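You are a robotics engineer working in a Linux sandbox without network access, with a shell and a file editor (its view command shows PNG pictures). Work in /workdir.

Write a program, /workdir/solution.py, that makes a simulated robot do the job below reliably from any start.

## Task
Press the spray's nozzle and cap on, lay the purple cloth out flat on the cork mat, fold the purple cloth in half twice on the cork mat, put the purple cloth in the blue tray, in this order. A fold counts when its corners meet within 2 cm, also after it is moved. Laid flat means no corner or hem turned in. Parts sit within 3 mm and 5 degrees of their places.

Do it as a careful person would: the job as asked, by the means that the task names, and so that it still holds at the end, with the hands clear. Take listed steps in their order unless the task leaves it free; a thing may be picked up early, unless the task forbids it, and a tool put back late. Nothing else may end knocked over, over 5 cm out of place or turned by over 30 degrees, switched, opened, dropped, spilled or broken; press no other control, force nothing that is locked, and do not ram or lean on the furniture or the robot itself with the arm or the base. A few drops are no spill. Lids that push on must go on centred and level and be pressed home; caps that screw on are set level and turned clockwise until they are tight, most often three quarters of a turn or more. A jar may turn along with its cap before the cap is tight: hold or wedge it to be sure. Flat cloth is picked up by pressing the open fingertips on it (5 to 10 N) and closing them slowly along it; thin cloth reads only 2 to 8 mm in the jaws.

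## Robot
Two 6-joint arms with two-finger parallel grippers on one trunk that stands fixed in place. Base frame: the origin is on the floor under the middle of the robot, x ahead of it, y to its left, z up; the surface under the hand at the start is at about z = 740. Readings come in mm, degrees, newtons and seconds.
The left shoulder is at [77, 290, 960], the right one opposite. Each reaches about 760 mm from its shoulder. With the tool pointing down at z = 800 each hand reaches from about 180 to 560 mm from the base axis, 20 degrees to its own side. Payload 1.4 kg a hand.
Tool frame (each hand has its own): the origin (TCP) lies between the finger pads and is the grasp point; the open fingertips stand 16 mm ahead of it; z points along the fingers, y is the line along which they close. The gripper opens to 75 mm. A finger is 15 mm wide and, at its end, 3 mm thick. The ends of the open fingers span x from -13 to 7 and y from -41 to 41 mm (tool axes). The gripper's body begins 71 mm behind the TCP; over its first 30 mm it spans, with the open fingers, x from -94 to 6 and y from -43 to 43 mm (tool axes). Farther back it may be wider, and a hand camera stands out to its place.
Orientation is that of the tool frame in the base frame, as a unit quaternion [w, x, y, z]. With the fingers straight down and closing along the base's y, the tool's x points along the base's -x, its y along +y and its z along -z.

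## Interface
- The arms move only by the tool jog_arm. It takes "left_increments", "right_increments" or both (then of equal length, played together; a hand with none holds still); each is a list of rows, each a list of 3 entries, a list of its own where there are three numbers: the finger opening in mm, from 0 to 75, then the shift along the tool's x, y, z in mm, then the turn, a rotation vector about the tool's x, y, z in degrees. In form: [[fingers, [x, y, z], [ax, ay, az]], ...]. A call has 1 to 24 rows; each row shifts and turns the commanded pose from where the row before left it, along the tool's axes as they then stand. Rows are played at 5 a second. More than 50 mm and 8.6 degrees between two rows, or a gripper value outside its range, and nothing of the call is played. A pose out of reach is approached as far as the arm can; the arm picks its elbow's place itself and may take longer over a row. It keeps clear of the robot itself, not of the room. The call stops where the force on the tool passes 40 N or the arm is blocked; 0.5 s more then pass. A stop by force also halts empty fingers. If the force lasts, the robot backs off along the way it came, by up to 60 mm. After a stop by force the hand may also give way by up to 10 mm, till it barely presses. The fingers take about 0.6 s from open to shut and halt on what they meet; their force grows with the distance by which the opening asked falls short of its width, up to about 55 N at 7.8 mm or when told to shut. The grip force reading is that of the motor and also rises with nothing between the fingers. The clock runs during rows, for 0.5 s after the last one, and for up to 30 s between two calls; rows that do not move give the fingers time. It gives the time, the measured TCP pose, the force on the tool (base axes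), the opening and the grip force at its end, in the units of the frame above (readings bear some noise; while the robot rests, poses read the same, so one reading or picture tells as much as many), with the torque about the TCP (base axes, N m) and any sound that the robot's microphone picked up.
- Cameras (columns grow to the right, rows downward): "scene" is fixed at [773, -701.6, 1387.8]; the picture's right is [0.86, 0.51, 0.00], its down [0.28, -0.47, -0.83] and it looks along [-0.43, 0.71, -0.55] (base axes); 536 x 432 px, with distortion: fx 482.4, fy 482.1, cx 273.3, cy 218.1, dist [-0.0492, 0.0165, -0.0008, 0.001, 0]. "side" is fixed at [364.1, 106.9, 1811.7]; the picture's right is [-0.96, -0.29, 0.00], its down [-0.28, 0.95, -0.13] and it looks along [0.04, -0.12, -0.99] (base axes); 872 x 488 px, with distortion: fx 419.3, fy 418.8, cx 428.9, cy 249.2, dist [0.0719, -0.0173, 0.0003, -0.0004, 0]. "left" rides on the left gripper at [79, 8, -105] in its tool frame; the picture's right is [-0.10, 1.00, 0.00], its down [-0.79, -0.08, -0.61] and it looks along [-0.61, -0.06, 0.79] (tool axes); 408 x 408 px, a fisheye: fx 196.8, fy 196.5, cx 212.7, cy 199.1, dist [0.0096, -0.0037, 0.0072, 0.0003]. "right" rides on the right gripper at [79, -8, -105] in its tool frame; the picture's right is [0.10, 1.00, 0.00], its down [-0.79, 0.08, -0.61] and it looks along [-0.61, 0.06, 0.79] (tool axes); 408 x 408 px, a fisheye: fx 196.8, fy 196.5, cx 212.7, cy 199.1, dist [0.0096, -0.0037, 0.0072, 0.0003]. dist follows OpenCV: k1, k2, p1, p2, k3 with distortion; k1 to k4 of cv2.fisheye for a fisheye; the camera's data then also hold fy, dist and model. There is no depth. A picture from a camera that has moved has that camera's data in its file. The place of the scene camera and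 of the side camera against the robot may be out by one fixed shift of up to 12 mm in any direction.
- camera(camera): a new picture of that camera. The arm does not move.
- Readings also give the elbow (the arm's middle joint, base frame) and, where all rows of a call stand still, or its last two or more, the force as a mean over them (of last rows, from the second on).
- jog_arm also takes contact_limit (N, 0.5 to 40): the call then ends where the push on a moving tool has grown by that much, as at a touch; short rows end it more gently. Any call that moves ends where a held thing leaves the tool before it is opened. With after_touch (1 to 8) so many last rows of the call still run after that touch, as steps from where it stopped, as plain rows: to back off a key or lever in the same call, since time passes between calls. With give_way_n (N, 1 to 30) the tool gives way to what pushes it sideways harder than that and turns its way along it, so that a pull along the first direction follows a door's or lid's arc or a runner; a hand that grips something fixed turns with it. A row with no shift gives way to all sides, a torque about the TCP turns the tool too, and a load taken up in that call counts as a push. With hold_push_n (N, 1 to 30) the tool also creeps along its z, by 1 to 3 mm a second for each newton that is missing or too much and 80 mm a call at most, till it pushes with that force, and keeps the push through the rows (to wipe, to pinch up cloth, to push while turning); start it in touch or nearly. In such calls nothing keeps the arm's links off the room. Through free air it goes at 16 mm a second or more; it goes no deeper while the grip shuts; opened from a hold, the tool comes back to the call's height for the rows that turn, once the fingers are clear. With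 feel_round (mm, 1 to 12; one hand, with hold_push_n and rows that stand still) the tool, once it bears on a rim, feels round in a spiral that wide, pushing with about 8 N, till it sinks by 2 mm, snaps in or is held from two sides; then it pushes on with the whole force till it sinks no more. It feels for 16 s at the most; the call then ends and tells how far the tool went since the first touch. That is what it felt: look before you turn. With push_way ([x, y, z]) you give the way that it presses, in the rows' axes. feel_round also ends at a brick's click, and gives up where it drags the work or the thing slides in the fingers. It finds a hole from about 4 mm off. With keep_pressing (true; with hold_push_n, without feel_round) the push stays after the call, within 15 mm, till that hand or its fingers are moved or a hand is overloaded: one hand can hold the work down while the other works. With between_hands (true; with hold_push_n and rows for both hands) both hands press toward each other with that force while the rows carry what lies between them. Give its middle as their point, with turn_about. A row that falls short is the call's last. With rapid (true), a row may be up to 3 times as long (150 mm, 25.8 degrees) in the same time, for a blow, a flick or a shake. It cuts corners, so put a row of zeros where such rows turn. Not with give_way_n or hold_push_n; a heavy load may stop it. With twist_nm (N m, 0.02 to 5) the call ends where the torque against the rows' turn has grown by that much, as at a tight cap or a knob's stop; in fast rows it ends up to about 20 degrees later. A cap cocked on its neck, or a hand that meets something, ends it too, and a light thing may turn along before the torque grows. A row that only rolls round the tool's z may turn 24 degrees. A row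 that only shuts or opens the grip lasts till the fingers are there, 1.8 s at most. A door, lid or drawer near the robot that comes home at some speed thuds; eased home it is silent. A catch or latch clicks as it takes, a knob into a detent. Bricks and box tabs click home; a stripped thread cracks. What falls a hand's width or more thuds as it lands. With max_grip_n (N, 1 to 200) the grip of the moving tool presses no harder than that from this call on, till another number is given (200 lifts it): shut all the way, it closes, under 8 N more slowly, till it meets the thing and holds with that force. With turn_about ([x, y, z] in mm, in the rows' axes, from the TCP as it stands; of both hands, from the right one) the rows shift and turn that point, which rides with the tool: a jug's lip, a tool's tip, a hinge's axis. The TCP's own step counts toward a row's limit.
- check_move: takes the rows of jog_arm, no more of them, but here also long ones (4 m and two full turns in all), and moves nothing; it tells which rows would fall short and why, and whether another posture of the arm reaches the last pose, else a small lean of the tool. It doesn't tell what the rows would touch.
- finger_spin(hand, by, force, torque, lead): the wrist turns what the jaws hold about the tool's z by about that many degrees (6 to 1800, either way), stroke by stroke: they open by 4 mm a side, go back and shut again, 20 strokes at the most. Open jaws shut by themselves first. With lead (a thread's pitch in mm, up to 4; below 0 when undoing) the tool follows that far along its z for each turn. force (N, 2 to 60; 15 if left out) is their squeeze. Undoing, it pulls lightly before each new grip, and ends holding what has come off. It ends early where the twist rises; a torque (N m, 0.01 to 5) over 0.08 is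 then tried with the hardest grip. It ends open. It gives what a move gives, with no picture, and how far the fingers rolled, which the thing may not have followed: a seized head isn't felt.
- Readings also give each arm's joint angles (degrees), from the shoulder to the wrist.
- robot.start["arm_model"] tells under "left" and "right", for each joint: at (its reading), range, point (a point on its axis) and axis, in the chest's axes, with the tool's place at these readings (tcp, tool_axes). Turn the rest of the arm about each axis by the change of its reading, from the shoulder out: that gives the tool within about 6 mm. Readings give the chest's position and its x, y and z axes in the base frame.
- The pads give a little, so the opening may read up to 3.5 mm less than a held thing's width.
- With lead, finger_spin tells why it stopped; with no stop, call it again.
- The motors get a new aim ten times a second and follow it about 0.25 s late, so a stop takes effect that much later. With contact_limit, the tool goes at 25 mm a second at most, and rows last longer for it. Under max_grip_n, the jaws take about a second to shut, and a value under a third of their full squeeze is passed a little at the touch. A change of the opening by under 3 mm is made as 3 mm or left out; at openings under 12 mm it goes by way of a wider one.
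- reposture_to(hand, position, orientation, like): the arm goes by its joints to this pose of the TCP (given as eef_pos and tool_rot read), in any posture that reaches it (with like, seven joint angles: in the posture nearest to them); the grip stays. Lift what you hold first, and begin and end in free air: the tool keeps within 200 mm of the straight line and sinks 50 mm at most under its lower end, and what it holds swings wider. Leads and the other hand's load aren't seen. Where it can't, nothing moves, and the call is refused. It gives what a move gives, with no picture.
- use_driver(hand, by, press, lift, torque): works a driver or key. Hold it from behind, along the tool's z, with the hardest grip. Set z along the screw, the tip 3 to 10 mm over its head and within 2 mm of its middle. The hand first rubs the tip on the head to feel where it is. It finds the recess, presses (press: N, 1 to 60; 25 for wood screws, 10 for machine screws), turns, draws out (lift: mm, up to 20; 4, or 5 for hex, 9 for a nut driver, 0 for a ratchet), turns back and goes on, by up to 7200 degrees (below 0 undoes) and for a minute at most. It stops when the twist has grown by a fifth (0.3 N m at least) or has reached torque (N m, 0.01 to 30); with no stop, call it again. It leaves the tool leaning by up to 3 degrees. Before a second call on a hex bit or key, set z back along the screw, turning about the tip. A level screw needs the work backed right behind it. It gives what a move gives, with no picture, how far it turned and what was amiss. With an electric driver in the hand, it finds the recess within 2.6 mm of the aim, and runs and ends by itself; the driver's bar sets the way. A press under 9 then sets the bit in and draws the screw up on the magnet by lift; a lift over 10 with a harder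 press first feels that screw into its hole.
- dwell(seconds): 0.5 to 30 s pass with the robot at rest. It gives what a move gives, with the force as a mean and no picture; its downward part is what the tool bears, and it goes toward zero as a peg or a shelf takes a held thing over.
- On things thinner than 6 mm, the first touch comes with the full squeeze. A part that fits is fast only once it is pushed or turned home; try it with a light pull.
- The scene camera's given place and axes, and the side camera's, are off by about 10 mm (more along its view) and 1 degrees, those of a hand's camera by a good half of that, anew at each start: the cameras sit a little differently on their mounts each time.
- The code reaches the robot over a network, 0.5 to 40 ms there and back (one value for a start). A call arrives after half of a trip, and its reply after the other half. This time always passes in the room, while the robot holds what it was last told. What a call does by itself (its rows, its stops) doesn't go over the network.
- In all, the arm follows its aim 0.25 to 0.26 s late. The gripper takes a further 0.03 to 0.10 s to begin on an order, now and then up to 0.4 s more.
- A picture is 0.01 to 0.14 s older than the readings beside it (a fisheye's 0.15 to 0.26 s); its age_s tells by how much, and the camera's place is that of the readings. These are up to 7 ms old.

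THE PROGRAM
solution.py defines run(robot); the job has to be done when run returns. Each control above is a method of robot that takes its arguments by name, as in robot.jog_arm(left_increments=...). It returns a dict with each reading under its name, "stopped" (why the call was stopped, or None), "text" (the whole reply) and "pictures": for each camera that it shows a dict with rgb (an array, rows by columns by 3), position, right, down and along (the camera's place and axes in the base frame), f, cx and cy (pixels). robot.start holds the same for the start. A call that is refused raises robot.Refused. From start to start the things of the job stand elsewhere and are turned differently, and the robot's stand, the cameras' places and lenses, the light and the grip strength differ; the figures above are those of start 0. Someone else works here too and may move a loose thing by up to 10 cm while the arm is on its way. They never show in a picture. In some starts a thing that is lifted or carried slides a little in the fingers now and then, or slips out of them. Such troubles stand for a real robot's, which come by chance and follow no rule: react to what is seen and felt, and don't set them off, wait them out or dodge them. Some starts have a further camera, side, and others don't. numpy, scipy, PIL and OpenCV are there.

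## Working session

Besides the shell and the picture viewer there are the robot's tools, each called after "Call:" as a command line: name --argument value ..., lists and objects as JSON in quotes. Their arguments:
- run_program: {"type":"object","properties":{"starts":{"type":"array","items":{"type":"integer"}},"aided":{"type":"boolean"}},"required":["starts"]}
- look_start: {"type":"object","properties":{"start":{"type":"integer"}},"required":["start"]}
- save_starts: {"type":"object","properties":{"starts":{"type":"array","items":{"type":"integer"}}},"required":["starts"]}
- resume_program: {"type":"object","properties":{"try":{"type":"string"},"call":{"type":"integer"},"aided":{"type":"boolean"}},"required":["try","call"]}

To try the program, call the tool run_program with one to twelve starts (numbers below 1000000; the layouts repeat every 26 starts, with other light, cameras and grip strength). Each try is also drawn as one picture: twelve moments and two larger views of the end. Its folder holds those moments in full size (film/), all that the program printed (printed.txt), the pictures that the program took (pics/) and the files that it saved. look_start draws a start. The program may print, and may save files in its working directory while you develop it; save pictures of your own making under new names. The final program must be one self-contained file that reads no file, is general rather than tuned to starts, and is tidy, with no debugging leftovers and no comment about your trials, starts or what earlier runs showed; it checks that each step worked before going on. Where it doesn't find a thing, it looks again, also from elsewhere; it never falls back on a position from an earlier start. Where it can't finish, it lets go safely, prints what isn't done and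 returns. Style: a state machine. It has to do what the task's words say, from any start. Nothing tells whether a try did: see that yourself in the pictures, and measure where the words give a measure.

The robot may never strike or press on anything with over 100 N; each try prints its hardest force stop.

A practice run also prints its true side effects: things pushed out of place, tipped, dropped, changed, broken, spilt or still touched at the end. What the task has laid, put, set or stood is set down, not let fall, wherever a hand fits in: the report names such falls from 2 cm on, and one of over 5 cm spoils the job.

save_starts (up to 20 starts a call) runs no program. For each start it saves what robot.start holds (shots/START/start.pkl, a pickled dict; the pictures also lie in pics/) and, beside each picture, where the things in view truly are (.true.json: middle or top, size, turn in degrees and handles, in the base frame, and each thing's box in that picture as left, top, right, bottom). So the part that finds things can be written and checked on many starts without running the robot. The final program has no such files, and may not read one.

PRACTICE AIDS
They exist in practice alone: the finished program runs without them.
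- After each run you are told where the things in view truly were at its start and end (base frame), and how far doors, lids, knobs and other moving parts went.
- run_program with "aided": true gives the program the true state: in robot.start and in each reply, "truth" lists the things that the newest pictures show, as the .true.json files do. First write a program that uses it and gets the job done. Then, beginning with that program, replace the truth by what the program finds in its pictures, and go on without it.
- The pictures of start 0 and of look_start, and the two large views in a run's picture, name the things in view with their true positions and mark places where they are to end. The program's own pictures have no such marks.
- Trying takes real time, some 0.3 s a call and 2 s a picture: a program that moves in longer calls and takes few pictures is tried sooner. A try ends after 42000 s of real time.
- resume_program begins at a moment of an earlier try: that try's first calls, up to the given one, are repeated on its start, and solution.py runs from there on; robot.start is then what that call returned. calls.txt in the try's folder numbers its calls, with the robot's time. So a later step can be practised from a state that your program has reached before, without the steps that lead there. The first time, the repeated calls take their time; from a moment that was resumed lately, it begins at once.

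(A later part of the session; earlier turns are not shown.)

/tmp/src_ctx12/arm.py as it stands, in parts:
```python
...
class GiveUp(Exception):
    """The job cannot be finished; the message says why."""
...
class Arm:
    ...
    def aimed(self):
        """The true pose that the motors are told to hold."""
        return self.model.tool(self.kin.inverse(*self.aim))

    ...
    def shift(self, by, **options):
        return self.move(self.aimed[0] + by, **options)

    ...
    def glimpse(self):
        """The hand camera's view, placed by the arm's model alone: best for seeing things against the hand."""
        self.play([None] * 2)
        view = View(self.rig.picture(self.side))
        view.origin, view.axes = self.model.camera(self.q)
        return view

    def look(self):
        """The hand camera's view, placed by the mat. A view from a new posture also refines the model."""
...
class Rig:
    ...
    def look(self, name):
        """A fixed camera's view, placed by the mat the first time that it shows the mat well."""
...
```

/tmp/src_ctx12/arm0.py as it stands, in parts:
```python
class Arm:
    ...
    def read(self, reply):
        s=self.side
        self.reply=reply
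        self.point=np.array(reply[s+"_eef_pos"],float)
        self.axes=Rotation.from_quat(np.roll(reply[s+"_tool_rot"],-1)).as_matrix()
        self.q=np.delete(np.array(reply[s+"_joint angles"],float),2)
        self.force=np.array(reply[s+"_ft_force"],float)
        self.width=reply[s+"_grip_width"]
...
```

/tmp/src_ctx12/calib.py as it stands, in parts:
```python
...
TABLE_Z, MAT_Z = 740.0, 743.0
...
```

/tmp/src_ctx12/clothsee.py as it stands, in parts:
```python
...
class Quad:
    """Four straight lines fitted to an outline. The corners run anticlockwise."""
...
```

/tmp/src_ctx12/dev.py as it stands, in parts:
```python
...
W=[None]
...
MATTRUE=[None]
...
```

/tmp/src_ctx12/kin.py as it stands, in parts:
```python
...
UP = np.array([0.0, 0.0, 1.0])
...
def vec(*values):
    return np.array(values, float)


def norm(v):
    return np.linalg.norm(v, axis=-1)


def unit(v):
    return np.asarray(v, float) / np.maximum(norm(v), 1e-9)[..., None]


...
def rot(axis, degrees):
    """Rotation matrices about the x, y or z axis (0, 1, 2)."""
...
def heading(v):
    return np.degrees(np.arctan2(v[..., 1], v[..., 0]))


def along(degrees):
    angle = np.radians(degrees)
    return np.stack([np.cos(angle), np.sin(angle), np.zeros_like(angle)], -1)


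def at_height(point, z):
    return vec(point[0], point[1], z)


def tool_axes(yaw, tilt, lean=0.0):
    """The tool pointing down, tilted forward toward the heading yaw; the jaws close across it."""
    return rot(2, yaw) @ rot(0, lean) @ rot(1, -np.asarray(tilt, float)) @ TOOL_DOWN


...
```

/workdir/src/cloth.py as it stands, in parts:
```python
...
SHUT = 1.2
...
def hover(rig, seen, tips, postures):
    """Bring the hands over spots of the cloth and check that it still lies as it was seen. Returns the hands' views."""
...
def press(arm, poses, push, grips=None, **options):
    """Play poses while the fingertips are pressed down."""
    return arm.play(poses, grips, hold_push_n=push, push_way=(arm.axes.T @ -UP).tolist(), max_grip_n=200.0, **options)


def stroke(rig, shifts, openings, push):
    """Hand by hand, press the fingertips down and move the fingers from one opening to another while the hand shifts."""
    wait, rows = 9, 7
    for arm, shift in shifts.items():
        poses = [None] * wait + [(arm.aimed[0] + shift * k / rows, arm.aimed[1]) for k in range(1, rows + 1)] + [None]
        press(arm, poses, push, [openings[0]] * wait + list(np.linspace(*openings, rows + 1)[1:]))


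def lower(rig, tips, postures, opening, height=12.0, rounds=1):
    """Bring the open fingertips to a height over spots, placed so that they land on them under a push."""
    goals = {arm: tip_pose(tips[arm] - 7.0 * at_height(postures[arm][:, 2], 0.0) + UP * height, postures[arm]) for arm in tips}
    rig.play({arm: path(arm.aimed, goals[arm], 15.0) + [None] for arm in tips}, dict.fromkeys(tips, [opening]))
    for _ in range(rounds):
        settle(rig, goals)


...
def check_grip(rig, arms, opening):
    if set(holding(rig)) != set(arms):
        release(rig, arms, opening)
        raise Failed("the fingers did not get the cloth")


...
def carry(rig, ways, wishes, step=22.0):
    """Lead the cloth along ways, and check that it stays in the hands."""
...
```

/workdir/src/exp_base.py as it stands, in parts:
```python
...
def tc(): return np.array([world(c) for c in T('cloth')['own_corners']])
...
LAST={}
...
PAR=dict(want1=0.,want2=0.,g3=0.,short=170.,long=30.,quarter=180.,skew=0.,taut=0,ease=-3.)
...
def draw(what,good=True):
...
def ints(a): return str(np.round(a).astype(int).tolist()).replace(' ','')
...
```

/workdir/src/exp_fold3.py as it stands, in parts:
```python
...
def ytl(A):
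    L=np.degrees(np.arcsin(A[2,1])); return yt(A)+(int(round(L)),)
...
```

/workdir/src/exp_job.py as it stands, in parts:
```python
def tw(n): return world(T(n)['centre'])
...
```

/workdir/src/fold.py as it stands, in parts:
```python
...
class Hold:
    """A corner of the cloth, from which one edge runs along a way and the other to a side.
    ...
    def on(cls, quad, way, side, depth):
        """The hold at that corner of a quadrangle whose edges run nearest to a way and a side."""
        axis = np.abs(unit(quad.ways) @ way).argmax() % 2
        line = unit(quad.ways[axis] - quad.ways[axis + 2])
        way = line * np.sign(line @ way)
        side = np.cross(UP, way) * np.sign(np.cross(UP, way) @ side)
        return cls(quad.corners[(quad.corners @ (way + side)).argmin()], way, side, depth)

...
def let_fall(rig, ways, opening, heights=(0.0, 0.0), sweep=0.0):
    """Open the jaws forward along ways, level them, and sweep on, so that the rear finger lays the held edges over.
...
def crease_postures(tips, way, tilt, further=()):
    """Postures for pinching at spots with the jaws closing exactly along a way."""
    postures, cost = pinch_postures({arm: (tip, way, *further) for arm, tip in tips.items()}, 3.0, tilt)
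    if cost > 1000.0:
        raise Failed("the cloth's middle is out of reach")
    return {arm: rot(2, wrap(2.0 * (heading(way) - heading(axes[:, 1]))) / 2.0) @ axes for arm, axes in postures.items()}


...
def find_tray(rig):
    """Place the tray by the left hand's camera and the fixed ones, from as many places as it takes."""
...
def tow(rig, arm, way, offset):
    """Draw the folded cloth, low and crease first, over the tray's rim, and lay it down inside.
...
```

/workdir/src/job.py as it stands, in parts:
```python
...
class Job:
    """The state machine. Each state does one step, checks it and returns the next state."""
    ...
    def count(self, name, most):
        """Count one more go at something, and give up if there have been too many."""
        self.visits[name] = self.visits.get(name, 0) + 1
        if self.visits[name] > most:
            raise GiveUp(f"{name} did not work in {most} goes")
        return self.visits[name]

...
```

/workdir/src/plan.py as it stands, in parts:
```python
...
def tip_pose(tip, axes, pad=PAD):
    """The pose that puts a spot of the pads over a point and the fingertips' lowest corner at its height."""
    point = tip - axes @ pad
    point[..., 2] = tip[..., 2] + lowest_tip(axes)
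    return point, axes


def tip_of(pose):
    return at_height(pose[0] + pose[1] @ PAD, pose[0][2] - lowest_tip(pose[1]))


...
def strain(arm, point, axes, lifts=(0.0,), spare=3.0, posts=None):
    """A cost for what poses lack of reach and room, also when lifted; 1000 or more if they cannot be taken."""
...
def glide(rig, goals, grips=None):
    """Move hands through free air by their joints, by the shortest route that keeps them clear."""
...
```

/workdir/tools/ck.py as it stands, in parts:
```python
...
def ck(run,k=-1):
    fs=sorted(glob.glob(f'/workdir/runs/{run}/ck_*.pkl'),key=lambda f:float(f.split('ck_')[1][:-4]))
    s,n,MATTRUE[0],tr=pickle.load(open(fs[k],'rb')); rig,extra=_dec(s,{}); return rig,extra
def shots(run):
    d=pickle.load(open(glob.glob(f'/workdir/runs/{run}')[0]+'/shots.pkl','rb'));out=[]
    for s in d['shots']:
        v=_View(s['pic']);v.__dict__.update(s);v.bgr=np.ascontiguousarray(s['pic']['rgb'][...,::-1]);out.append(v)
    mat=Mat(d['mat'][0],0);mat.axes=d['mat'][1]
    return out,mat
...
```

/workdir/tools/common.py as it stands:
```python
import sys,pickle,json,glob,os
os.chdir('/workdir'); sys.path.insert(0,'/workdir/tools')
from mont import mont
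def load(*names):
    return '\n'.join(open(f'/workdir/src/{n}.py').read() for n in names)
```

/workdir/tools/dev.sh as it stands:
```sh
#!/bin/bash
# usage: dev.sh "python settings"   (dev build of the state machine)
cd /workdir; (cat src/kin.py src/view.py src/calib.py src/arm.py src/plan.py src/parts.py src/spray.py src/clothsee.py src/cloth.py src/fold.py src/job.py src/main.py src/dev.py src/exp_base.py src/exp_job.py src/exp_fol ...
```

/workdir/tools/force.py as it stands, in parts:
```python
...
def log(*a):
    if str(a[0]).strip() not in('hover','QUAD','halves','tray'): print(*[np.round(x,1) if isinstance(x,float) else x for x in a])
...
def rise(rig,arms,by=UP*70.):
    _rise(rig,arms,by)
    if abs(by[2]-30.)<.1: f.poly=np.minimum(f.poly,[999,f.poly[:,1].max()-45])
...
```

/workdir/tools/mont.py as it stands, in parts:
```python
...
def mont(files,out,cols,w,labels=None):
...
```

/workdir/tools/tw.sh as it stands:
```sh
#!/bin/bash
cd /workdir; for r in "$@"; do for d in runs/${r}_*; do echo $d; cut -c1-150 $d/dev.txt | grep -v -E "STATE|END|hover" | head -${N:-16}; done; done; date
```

Call:
resume_program --try "100_start0" --call 230 --aided true

```text
start 0: the program ran to its end; ended at 344 s after 26 calls; force stops 0; side effects: none; picture: runs/108_start0/film.png
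truly, at the start (base frame, mm): screen spray bottle middle [486.0, -245.0, 797.0], turned -74.0 degrees; black spray nozzle middle [389.0, -268.0, 748.0], turned 77.0 degrees; teal spray cap middle [341.0, -250.0, 753.0], turned 71.0 degrees; purple cloth middle [371.0, 322.0, 759.0], its own corners [[451.0, 321.0, 743.0], [423.0, 248.0, 741.0], [302.0, 335.0, 741.0], [381.0, 419.0, 741.0]], 24% lying open; cork mat top [438.0, -20.0, 743.0], turned -90.0 degrees; blue tray top [633.0, 310.0, 744.0], turned -90.0 degrees; new display middle [391.0, -406.0, 755.0], turned -90.0 degrees; cracked display middle [458.0, -557.0, 775.0], turned -90.0 degrees; blue keypad cover middle [458.0, -583.0, 777.0], turned -90.0 degrees; small parts board middle [463.0, -406.0, 746.0], turned -90.0 degrees; red scrap tray middle [463.0, -751.0, 752.0], turned -90.0 degrees
truly, at the end (base frame, mm): screen spray bottle middle [486.0, -245.0, 797.0], turned -74.0 degrees; black spray nozzle middle [389.0, -268.0, 748.0], turned 77.0 degrees; teal spray cap middle [341.0, -250.0, 753.0], turned 71.0 degrees; purple cloth middle [608.0, 307.0, 749.0], its own corners [[685.0, 253.0, 751.0], [663.0, 237.0, 745.0], [679.0, 238.0, 745.0], [685.0, 239.0, 745.0]], 28% lying open; cork mat top [438.0, -20.0, 743.0], turned -90.0 degrees; blue tray top [633.0, 310.0, 744.0], turned -90.0 degrees; blue tray middle [633.0, 310.0, 755.0], turned -90.0 degrees; new display middle [391.0, -406.0, 755.0], turned -90.0 degrees; small parts board middle [463.0, -406.0, 746.0], turned -90.0 degrees; cracked display middle [458.0, -557.0, 775.0], turned -90.0 degrees; blue keypad cover middle [458.0, -583.0, 777.0], turned -90.0 degrees
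```

Call:
resume_program --try "100_start0" --call 230 --aided true

```text
start 0: the program ran to its end; ended at 345 s after 26 calls; force stops 0; side effects: none; picture: runs/109_start0/film.png
truly, at the start (base frame, mm): screen spray bottle middle [486.0, -245.0, 797.0], turned -74.0 degrees; black spray nozzle middle [389.0, -268.0, 748.0], turned 77.0 degrees; teal spray cap middle [341.0, -250.0, 753.0], turned 71.0 degrees; purple cloth middle [371.0, 322.0, 759.0], its own corners [[451.0, 321.0, 743.0], [423.0, 248.0, 741.0], [302.0, 335.0, 741.0], [381.0, 419.0, 741.0]], 24% lying open; cork mat top [438.0, -20.0, 743.0], turned -90.0 degrees; blue tray top [633.0, 310.0, 744.0], turned -90.0 degrees; new display middle [391.0, -406.0, 755.0], turned -90.0 degrees; cracked display middle [458.0, -557.0, 775.0], turned -90.0 degrees; blue keypad cover middle [458.0, -583.0, 777.0], turned -90.0 degrees; small parts board middle [463.0, -406.0, 746.0], turned -90.0 degrees; red scrap tray middle [463.0, -751.0, 752.0], turned -90.0 degrees
truly, at the end (base frame, mm): screen spray bottle middle [486.0, -245.0, 797.0], turned -74.0 degrees; black spray nozzle middle [389.0, -268.0, 748.0], turned 77.0 degrees; teal spray cap middle [341.0, -250.0, 753.0], turned 71.0 degrees; purple cloth middle [610.0, 296.0, 749.0], its own corners [[701.0, 263.0, 745.0], [664.0, 224.0, 745.0], [677.0, 222.0, 745.0], [680.0, 219.0, 745.0]], 28% lying open; cork mat top [438.0, -20.0, 743.0], turned -90.0 degrees; blue tray top [633.0, 310.0, 744.0], turned -90.0 degrees; blue tray middle [633.0, 310.0, 755.0], turned -90.0 degrees; new display middle [391.0, -406.0, 755.0], turned -90.0 degrees; small parts board middle [463.0, -406.0, 746.0],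 turned -90.0 degrees; cracked display middle [458.0, -557.0, 775.0], turned -90.0 degrees; blue keypad cover middle [458.0, -583.0, 777.0], turned -90.0 degrees
```

```bash
cd /workdir && tools/tw.sh 108 109
```

```text
runs/108_start0
[230] VARIANT {'in3': 14.0, 'dip3': None, 'push3': 8.0, 'lead3': 2.0}
[240]     before w74.7 (11, 12, 0) grip [34,-134,-72] DAB-C [7,3,7] [10,-9,0] [11,0,0] max 14
[243]    lowered [1,-3,23]
[244]    stroked [1,6,2]
[245]     rake w3.6 (11, 27, 0) grip [26,-122,-1] DAB-C [15,12,7] [17,-1,0] [13,0,0] max 20
[247]     tow w3.6 (4, 23, -1) grip [9,-127,-26] DAB-C [17,13,6] [17,-1,0] [13,0,0] max 22
[249]     tow w3.6 (2, 24, -1) grip [5,-120,-47] DAB-C [18,11,7] [18,-2,0] [13,-1,0] max 22
[251]     tow w3.6 (1, 25, -1) grip [16,-116,-40] DAB-C [20,18,6] [19,4,0] [16,2,0] max 27
[253]     tow w3.4 (-4, 31, 7) grip [7,-131,-3] DAB-C [22,16,6] [21,1,0] [16,1,0] max 27
[256]     free w19.6 (-5, 31, 9) grip [8,-141,-41] DAB-C [22,16,6] [22,2,0] [16,1,0] max 27
runs/109_start0
[230] VARIANT {'in3': 14.0, 'dip3': 2.0, 'push3': 16.0}
[240]     before w74.7 (11, 12, 0) grip [35,-134,-72] DAB-C [7,3,7] [10,-9,0] [11,0,0] max 14
[244]    rake [('l', 14.0, (11, 12), '[-3,-2,3]', 1.7, 6)]
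[245]     rake w1.7 (10, 12, -1) grip [35,-125,-2] DAB-C [20,21,3] [16,-2,0] [12,1,0] max 29
[247]     tow w1.7 (2, 25, 0) grip [13,-141,-39] DAB-C [31,35,0] [15,-4,0] [12,-1,0] max 46
[249]     tow w1.7 (1, 26, 0) grip [12,-135,-60] DAB-C [32,38,0] [15,-5,0] [12,-1,0] max 49
[251]     tow w1.7 (0, 26, 0) grip [25,-120,-43] DAB-C [31,38,-9] [16,0,11] [13,0,5] max 49
[253]     tow w1.5 (-5, 31, 8) grip [11,-145,-15] DAB-C [36,40,0] [15,-4,0] [13,-2,0] max 53
[256]     free w20.3 (-6, 32, 10) grip [4,-157,-62] DAB-C [37,39,0] [16,-5,0] [13,-2,0] max 53
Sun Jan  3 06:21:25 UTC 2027
```

```bash
cd /workdir && cat > src/exp_diag2.py <<'E'
def pinch_crease(rig, seen, arm, offset):
    quad = Quad(seen)
    side = np.cross(quad.ways, UP)[:, 1].argmax()
    way, spot = unit(np.cross(quad.ways[side], UP)), quad.corners[side] + quad.ways[side] / 2.0 - offset * unit(quad.ways[side])
    edge = seen.points[norm(seen.points - spot).argmin()]
    inside, outside = PAR['in3'], 16.0
    tips = {arm: edge - way * (inside - outside) / 2.0}
    postures = {arm: tool_axes(heading(way) - 90.0, PAR['tilt3'])}
    hover(rig, seen, tips, postures)
    glide(rig, {rig.right: (at_height(edge, 800.) + vec(135., -95., 0.), tool_axes(60., 25.))}) if 0 else None
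    def see(t):
        stack(t, arm); arm.glimpse().tag = 'h_' + t
    lower(rig, tips, postures, inside + outside, 24.0, 2); see('low')
    arm.shift(-UP * 10.0); see('mid')
    first = inside + outside
    press(arm, [None] * 9, PAR['push3'], [first]); see('press')
    ws = np.linspace(first, SHUT, 4)
    for a, b in zip(ws, ws[1:]):
        poses = [(arm.aimed[0] - way * (a - b) / 2.0 * k / 3, arm.aimed[1]) for k in range(1, 4)] + [None]
        press(arm, [None] * 3 + poses, PAR['push3'], [a] * 3 + list(np.linspace(a, b, 4)[1:])); see(f'w{b:.0f}')
    rise(rig, [arm], UP * 15.0); see('up')
    rise(rig, [arm], way * 30.0); see('on')
    raise GiveUp('seen')
def stack(tag,arm):
    if MATTRUE[0] is None: return log('   ',tag,ytl(arm.axes))
    W[0].rig.look('scene').tag=tag; C=tc(); (a,b),(c,d)=LAST['prs']; C=C[[a,b,d,c]]
    log('   ',tag,f'w{arm.width}',ytl(arm.axes),'tip',ints(tip_of(arm.pose)),'C',ints(C[3]),'DAB-C',*[ints(p-C[3]) for p in C[:3]],'max',int(norm(C[:,None]-C).max()))
def stow_cloth(self):
    pinch_crease(self.rig, self.seen, self.left, 40.0)
Job.stow_cloth = stow_cloth
PAR.update(in3=26.,push3=8.,tilt3=12.)
E
EXTRA=src/exp_diag2.py tools/dev.sh "NOSPRAY=1;NOREC=1;TMAX=900;STOP=('finish','open_square','look_at_cloth','check_tray');PAR.update(quarter=220)" && tools/py tools/force.py 0 stow_cloth quarter 2>&1 | tail -4; sed -n 1,42p src/exp_job.py; cat tools/cu.py
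```

```text
  File "<string>", line 44, in step
  File "<string>", line 2632, in stow_cloth
  File "<string>", line 2626, in pinch_crease
GiveUp: seen
def tw(n): return world(T(n)['centre'])
def st(tag,*names):
    if MATTRUE[0] is None: return
    log('   ',tag,[(n,tw(n).round(1).tolist(),T(n).get('yaw'),T(n).get('tilt')) for n in names if any(n in k for k in W[0].truth)])
def misalign(arm,held,bottle):
    if MATTRUE[0] is None: return
    believed=arm.point+arm.axes@held.centre-bottle.centre; true=tw(held.name)-tw('bottle')+UP*13.5
    e=true-believed; a=unit(np.cross(arm.axes[:,1],UP))
    log('   MISALIGN ahead',round(e@a,1),'side',round(e@arm.axes[:,1],1),'z',round(e[2],1),yt(arm.axes))
def print(*a): log('PRINT',*a)
def experiment(w,rig,extra):
    G=globals()
    if rig is None: job=Job(w); w.rig=job.rig; name='calibrate'
    else: job,name=extra
    name=(rig and G.get('FORCE')) or name
    state=getattr(job,name); next_variant()
    if rig is not None and getattr(job,'bottle',None) is None and not job.loose: job.bottle=Bottle(tw('bottle')-UP*13.5)
    if not hasattr(job.rig,'tray'): job.rig.tray=None
    if rig is not None: job.recheck=job.look_at_cloth if job.rig.tray else job.locate_tray
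    for a in job.rig.arms: a.__dict__.setdefault('empty',SHUT)
    if G.get('SHUTS') and rig is None:
        for i in range(99):
            try: os.mkdir(f'/tmp/var_{TAG}_s{i}'); G['SHUT']=SHUTS[i%len(SHUTS)]; log('SHUT',SHUT); break
            except FileExistsError: pass
    if not hasattr(job,'seen'):
        job.seen=survey(job.rig) if not job.loose and name not in('look_at_cloth','fold_second') else None
    now=lambda: getattr(job.rig,'reply',{'t':0})['t']
    try:
        while state and state.__name__ not in STOP and now()<G.get('TMAX',400):
            log('STATE',state.__name__,now())
            try: state=state()
            except (Failed,w.Refused) as e:
                log('FAILED',e); state=None if G.get('NOREC') else job.recover
            if state and state.__name__=='find_parts' and G.get('NOSPRAY'):
                job.loose=[]; job.bottle=Bottle(tw('bottle')-UP*13.5); state=job.locate_tray
            if state and state.__name__=='finish' and G.get('LOOP'): log('DONE',now()); job.visits={}; state=job.start_over('again',job.open_square)
            if state and G.get('LOOP') and MATTRUE[0] is not None:
                if state.__name__=='take_end' and LAST.get('m1',0)>24: state=job.start_over('miss1',job.open_strip)
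                if state.__name__=='stow_cloth' and LAST.get('m2',0)>36: state=job.start_over('miss2',job.open_square)
            if state and state.__name__ in CHECK: checkpoint(state.__name__,(job,state.__name__))
    except GiveUp as e: job.stand_down(e)
    log('END',now(),job.visits)
exec(open('/workdir/tools/ck.py').read())
import re
out=[]
for r in sys.argv[2:]:
    S,mat=shots(r)
    for v in S:
        if v.tag and re.search(sys.argv[1],v.tag) and v.fisheye:
            u,w=v.project(v.mount[1]).astype(int); h=75
            im=cv2.copyMakeBorder(v.bgr,h,h,h,h,0)[w:w+2*h,u:u+2*h]
            out.append((cv2.resize(im,None,fx=3,fy=3,interpolation=cv2.INTER_CUBIC),f'{r[4:]} {v.n} {v.tag}'))
mont([o[0] for o in out],'view/a.png',5,380,[o[1] for o in out])
```

Call:
resume_program --try "100_start0" --call 230 --aided true

```text
start 0: the program ran to its end; ended at 363 s after 49 calls; force stops 0; side effects: none; picture: runs/110_start0/film.png
truly, at the start (base frame, mm): screen spray bottle middle [486.0, -245.0, 797.0], turned -74.0 degrees; black spray nozzle middle [389.0, -268.0, 748.0], turned 77.0 degrees; teal spray cap middle [341.0, -250.0, 753.0], turned 71.0 degrees; purple cloth middle [371.0, 322.0, 759.0], its own corners [[451.0, 321.0, 743.0], [423.0, 248.0, 741.0], [302.0, 335.0, 741.0], [381.0, 419.0, 741.0]], 24% lying open; cork mat top [438.0, -20.0, 743.0], turned -90.0 degrees; blue tray top [633.0, 310.0, 744.0], turned -90.0 degrees; new display middle [391.0, -406.0, 755.0], turned -90.0 degrees; cracked display middle [458.0, -557.0, 775.0], turned -90.0 degrees; blue keypad cover middle [458.0, -583.0, 777.0], turned -90.0 degrees; small parts board middle [463.0, -406.0, 746.0], turned -90.0 degrees; red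 scrap tray middle [463.0, -751.0, 752.0], turned -90.0 degrees
truly, at the end (base frame, mm): screen spray bottle middle [486.0, -245.0, 797.0], turned -74.0 degrees; black spray nozzle middle [389.0, -268.0, 748.0], turned 77.0 degrees; teal spray cap middle [341.0, -250.0, 753.0], turned 71.0 degrees; purple cloth middle [460.0, -88.0, 756.0], its own corners [[459.0, -83.0, 744.0], [457.0, -43.0, 744.0], [470.0, -59.0, 745.0], [466.0, -59.0, 744.0]], 21% lying open; cork mat top [438.0, -20.0, 743.0], turned -90.0 degrees; blue tray top [633.0, 310.0, 744.0], turned -90.0 degrees; new display middle [391.0, -406.0, 755.0], turned -90.0 degrees; small parts board middle [463.0, -406.0, 746.0], turned -90.0 degrees; cracked display middle [458.0, -557.0, 775.0], turned -90.0 degrees; blue keypad cover middle [458.0, -583.0, 777.0], turned -90.0 degrees
```

```bash
cd /workdir && tools/tw.sh 110; cat > tools/hs.py <<'E'
exec(open('/workdir/tools/ck.py').read())
import re
ims=[];lab=[]
for r in sys.argv[2:]:
    S,mat=shots(r)
    for v in S:
        if v.tag and re.search(sys.argv[1],v.tag) and v.fisheye:
            ims.append(cv2.resize(v.bgr[110:290,110:310],None,fx=3,fy=3,interpolation=cv2.INTER_CUBIC)); lab.append(f'{r[-7:]} {v.n} {v.tag}')
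mont(ims,'view/a.png',4,480,lab)
E
tools/py tools/hs.py '^h_' 110_start0
```

```text
runs/110_start0
[243]     low w41.6 (11, 12, 0) tip [424,11,765] C [459,-120,744] DAB-C [7,3,7] [10,-9,0] [11,0,0] max 14
[247]     mid w41.6 (11, 12, 0) tip [423,11,758] C [459,-120,744] DAB-C [7,3,7] [10,-9,0] [11,0,0] max 14
[251]     press w41.2 (11, 12, 0) tip [423,11,745] C [459,-120,744] DAB-C [7,3,7] [10,-9,0] [11,0,0] max 14
[255]     w28 w27.9 (11, 12, 0) tip [425,5,745] C [459,-120,744] DAB-C [7,4,7] [10,-9,0] [11,0,0] max 15
[259]     w15 w13.9 (10, 12, 0) tip [426,-1,745] C [459,-120,744] DAB-C [8,5,7] [11,-8,0] [11,0,0] max 15
[263]     w1 w6.7 (10, 12, 1) tip [426,-3,745] C [459,-120,744] DAB-C [11,9,6] [12,-7,0] [11,0,0] max 17
[267]     up w3.4 (11, 12, 1) tip [428,-6,752] C [459,-122,744] DAB-C [11,9,7] [12,-7,0] [12,0,0] max 17
[271]     on w3.4 (13, 12, -1) tip [425,14,747] C [462,-112,744] DAB-C [14,20,6] [17,3,0] [13,2,0] max 25
[279] PRINT Not done: the cloth does not lie folded twice in the tray (seen).
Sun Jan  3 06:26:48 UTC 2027
```

View /workdir/view/a.png

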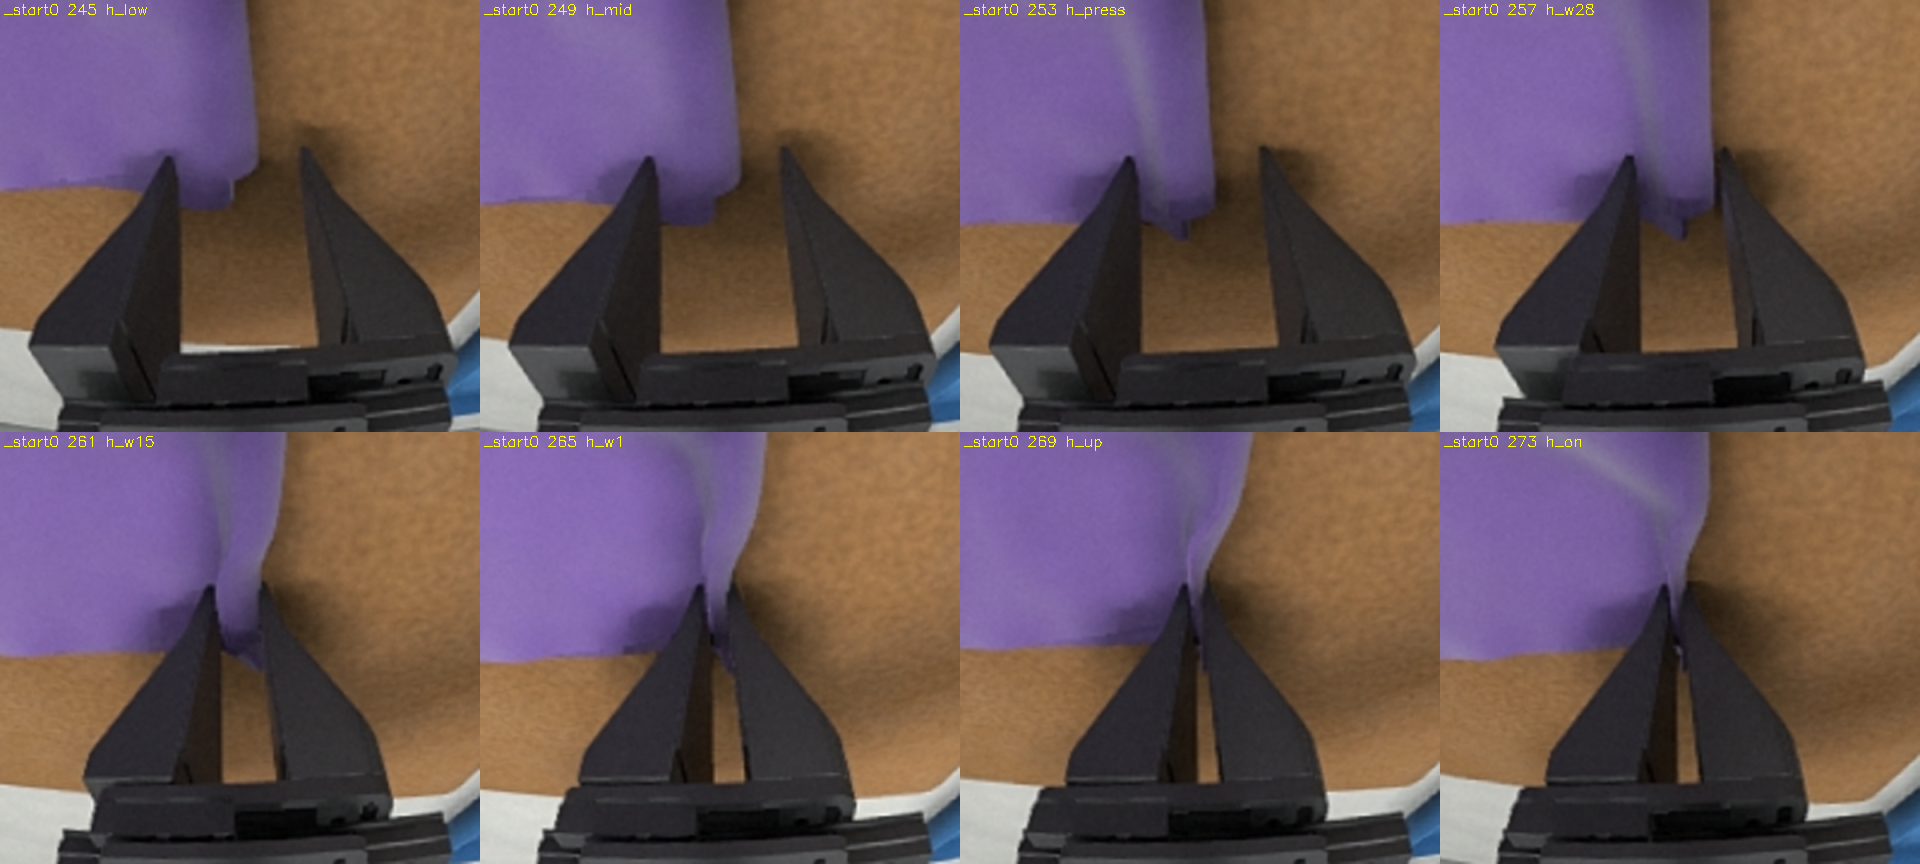

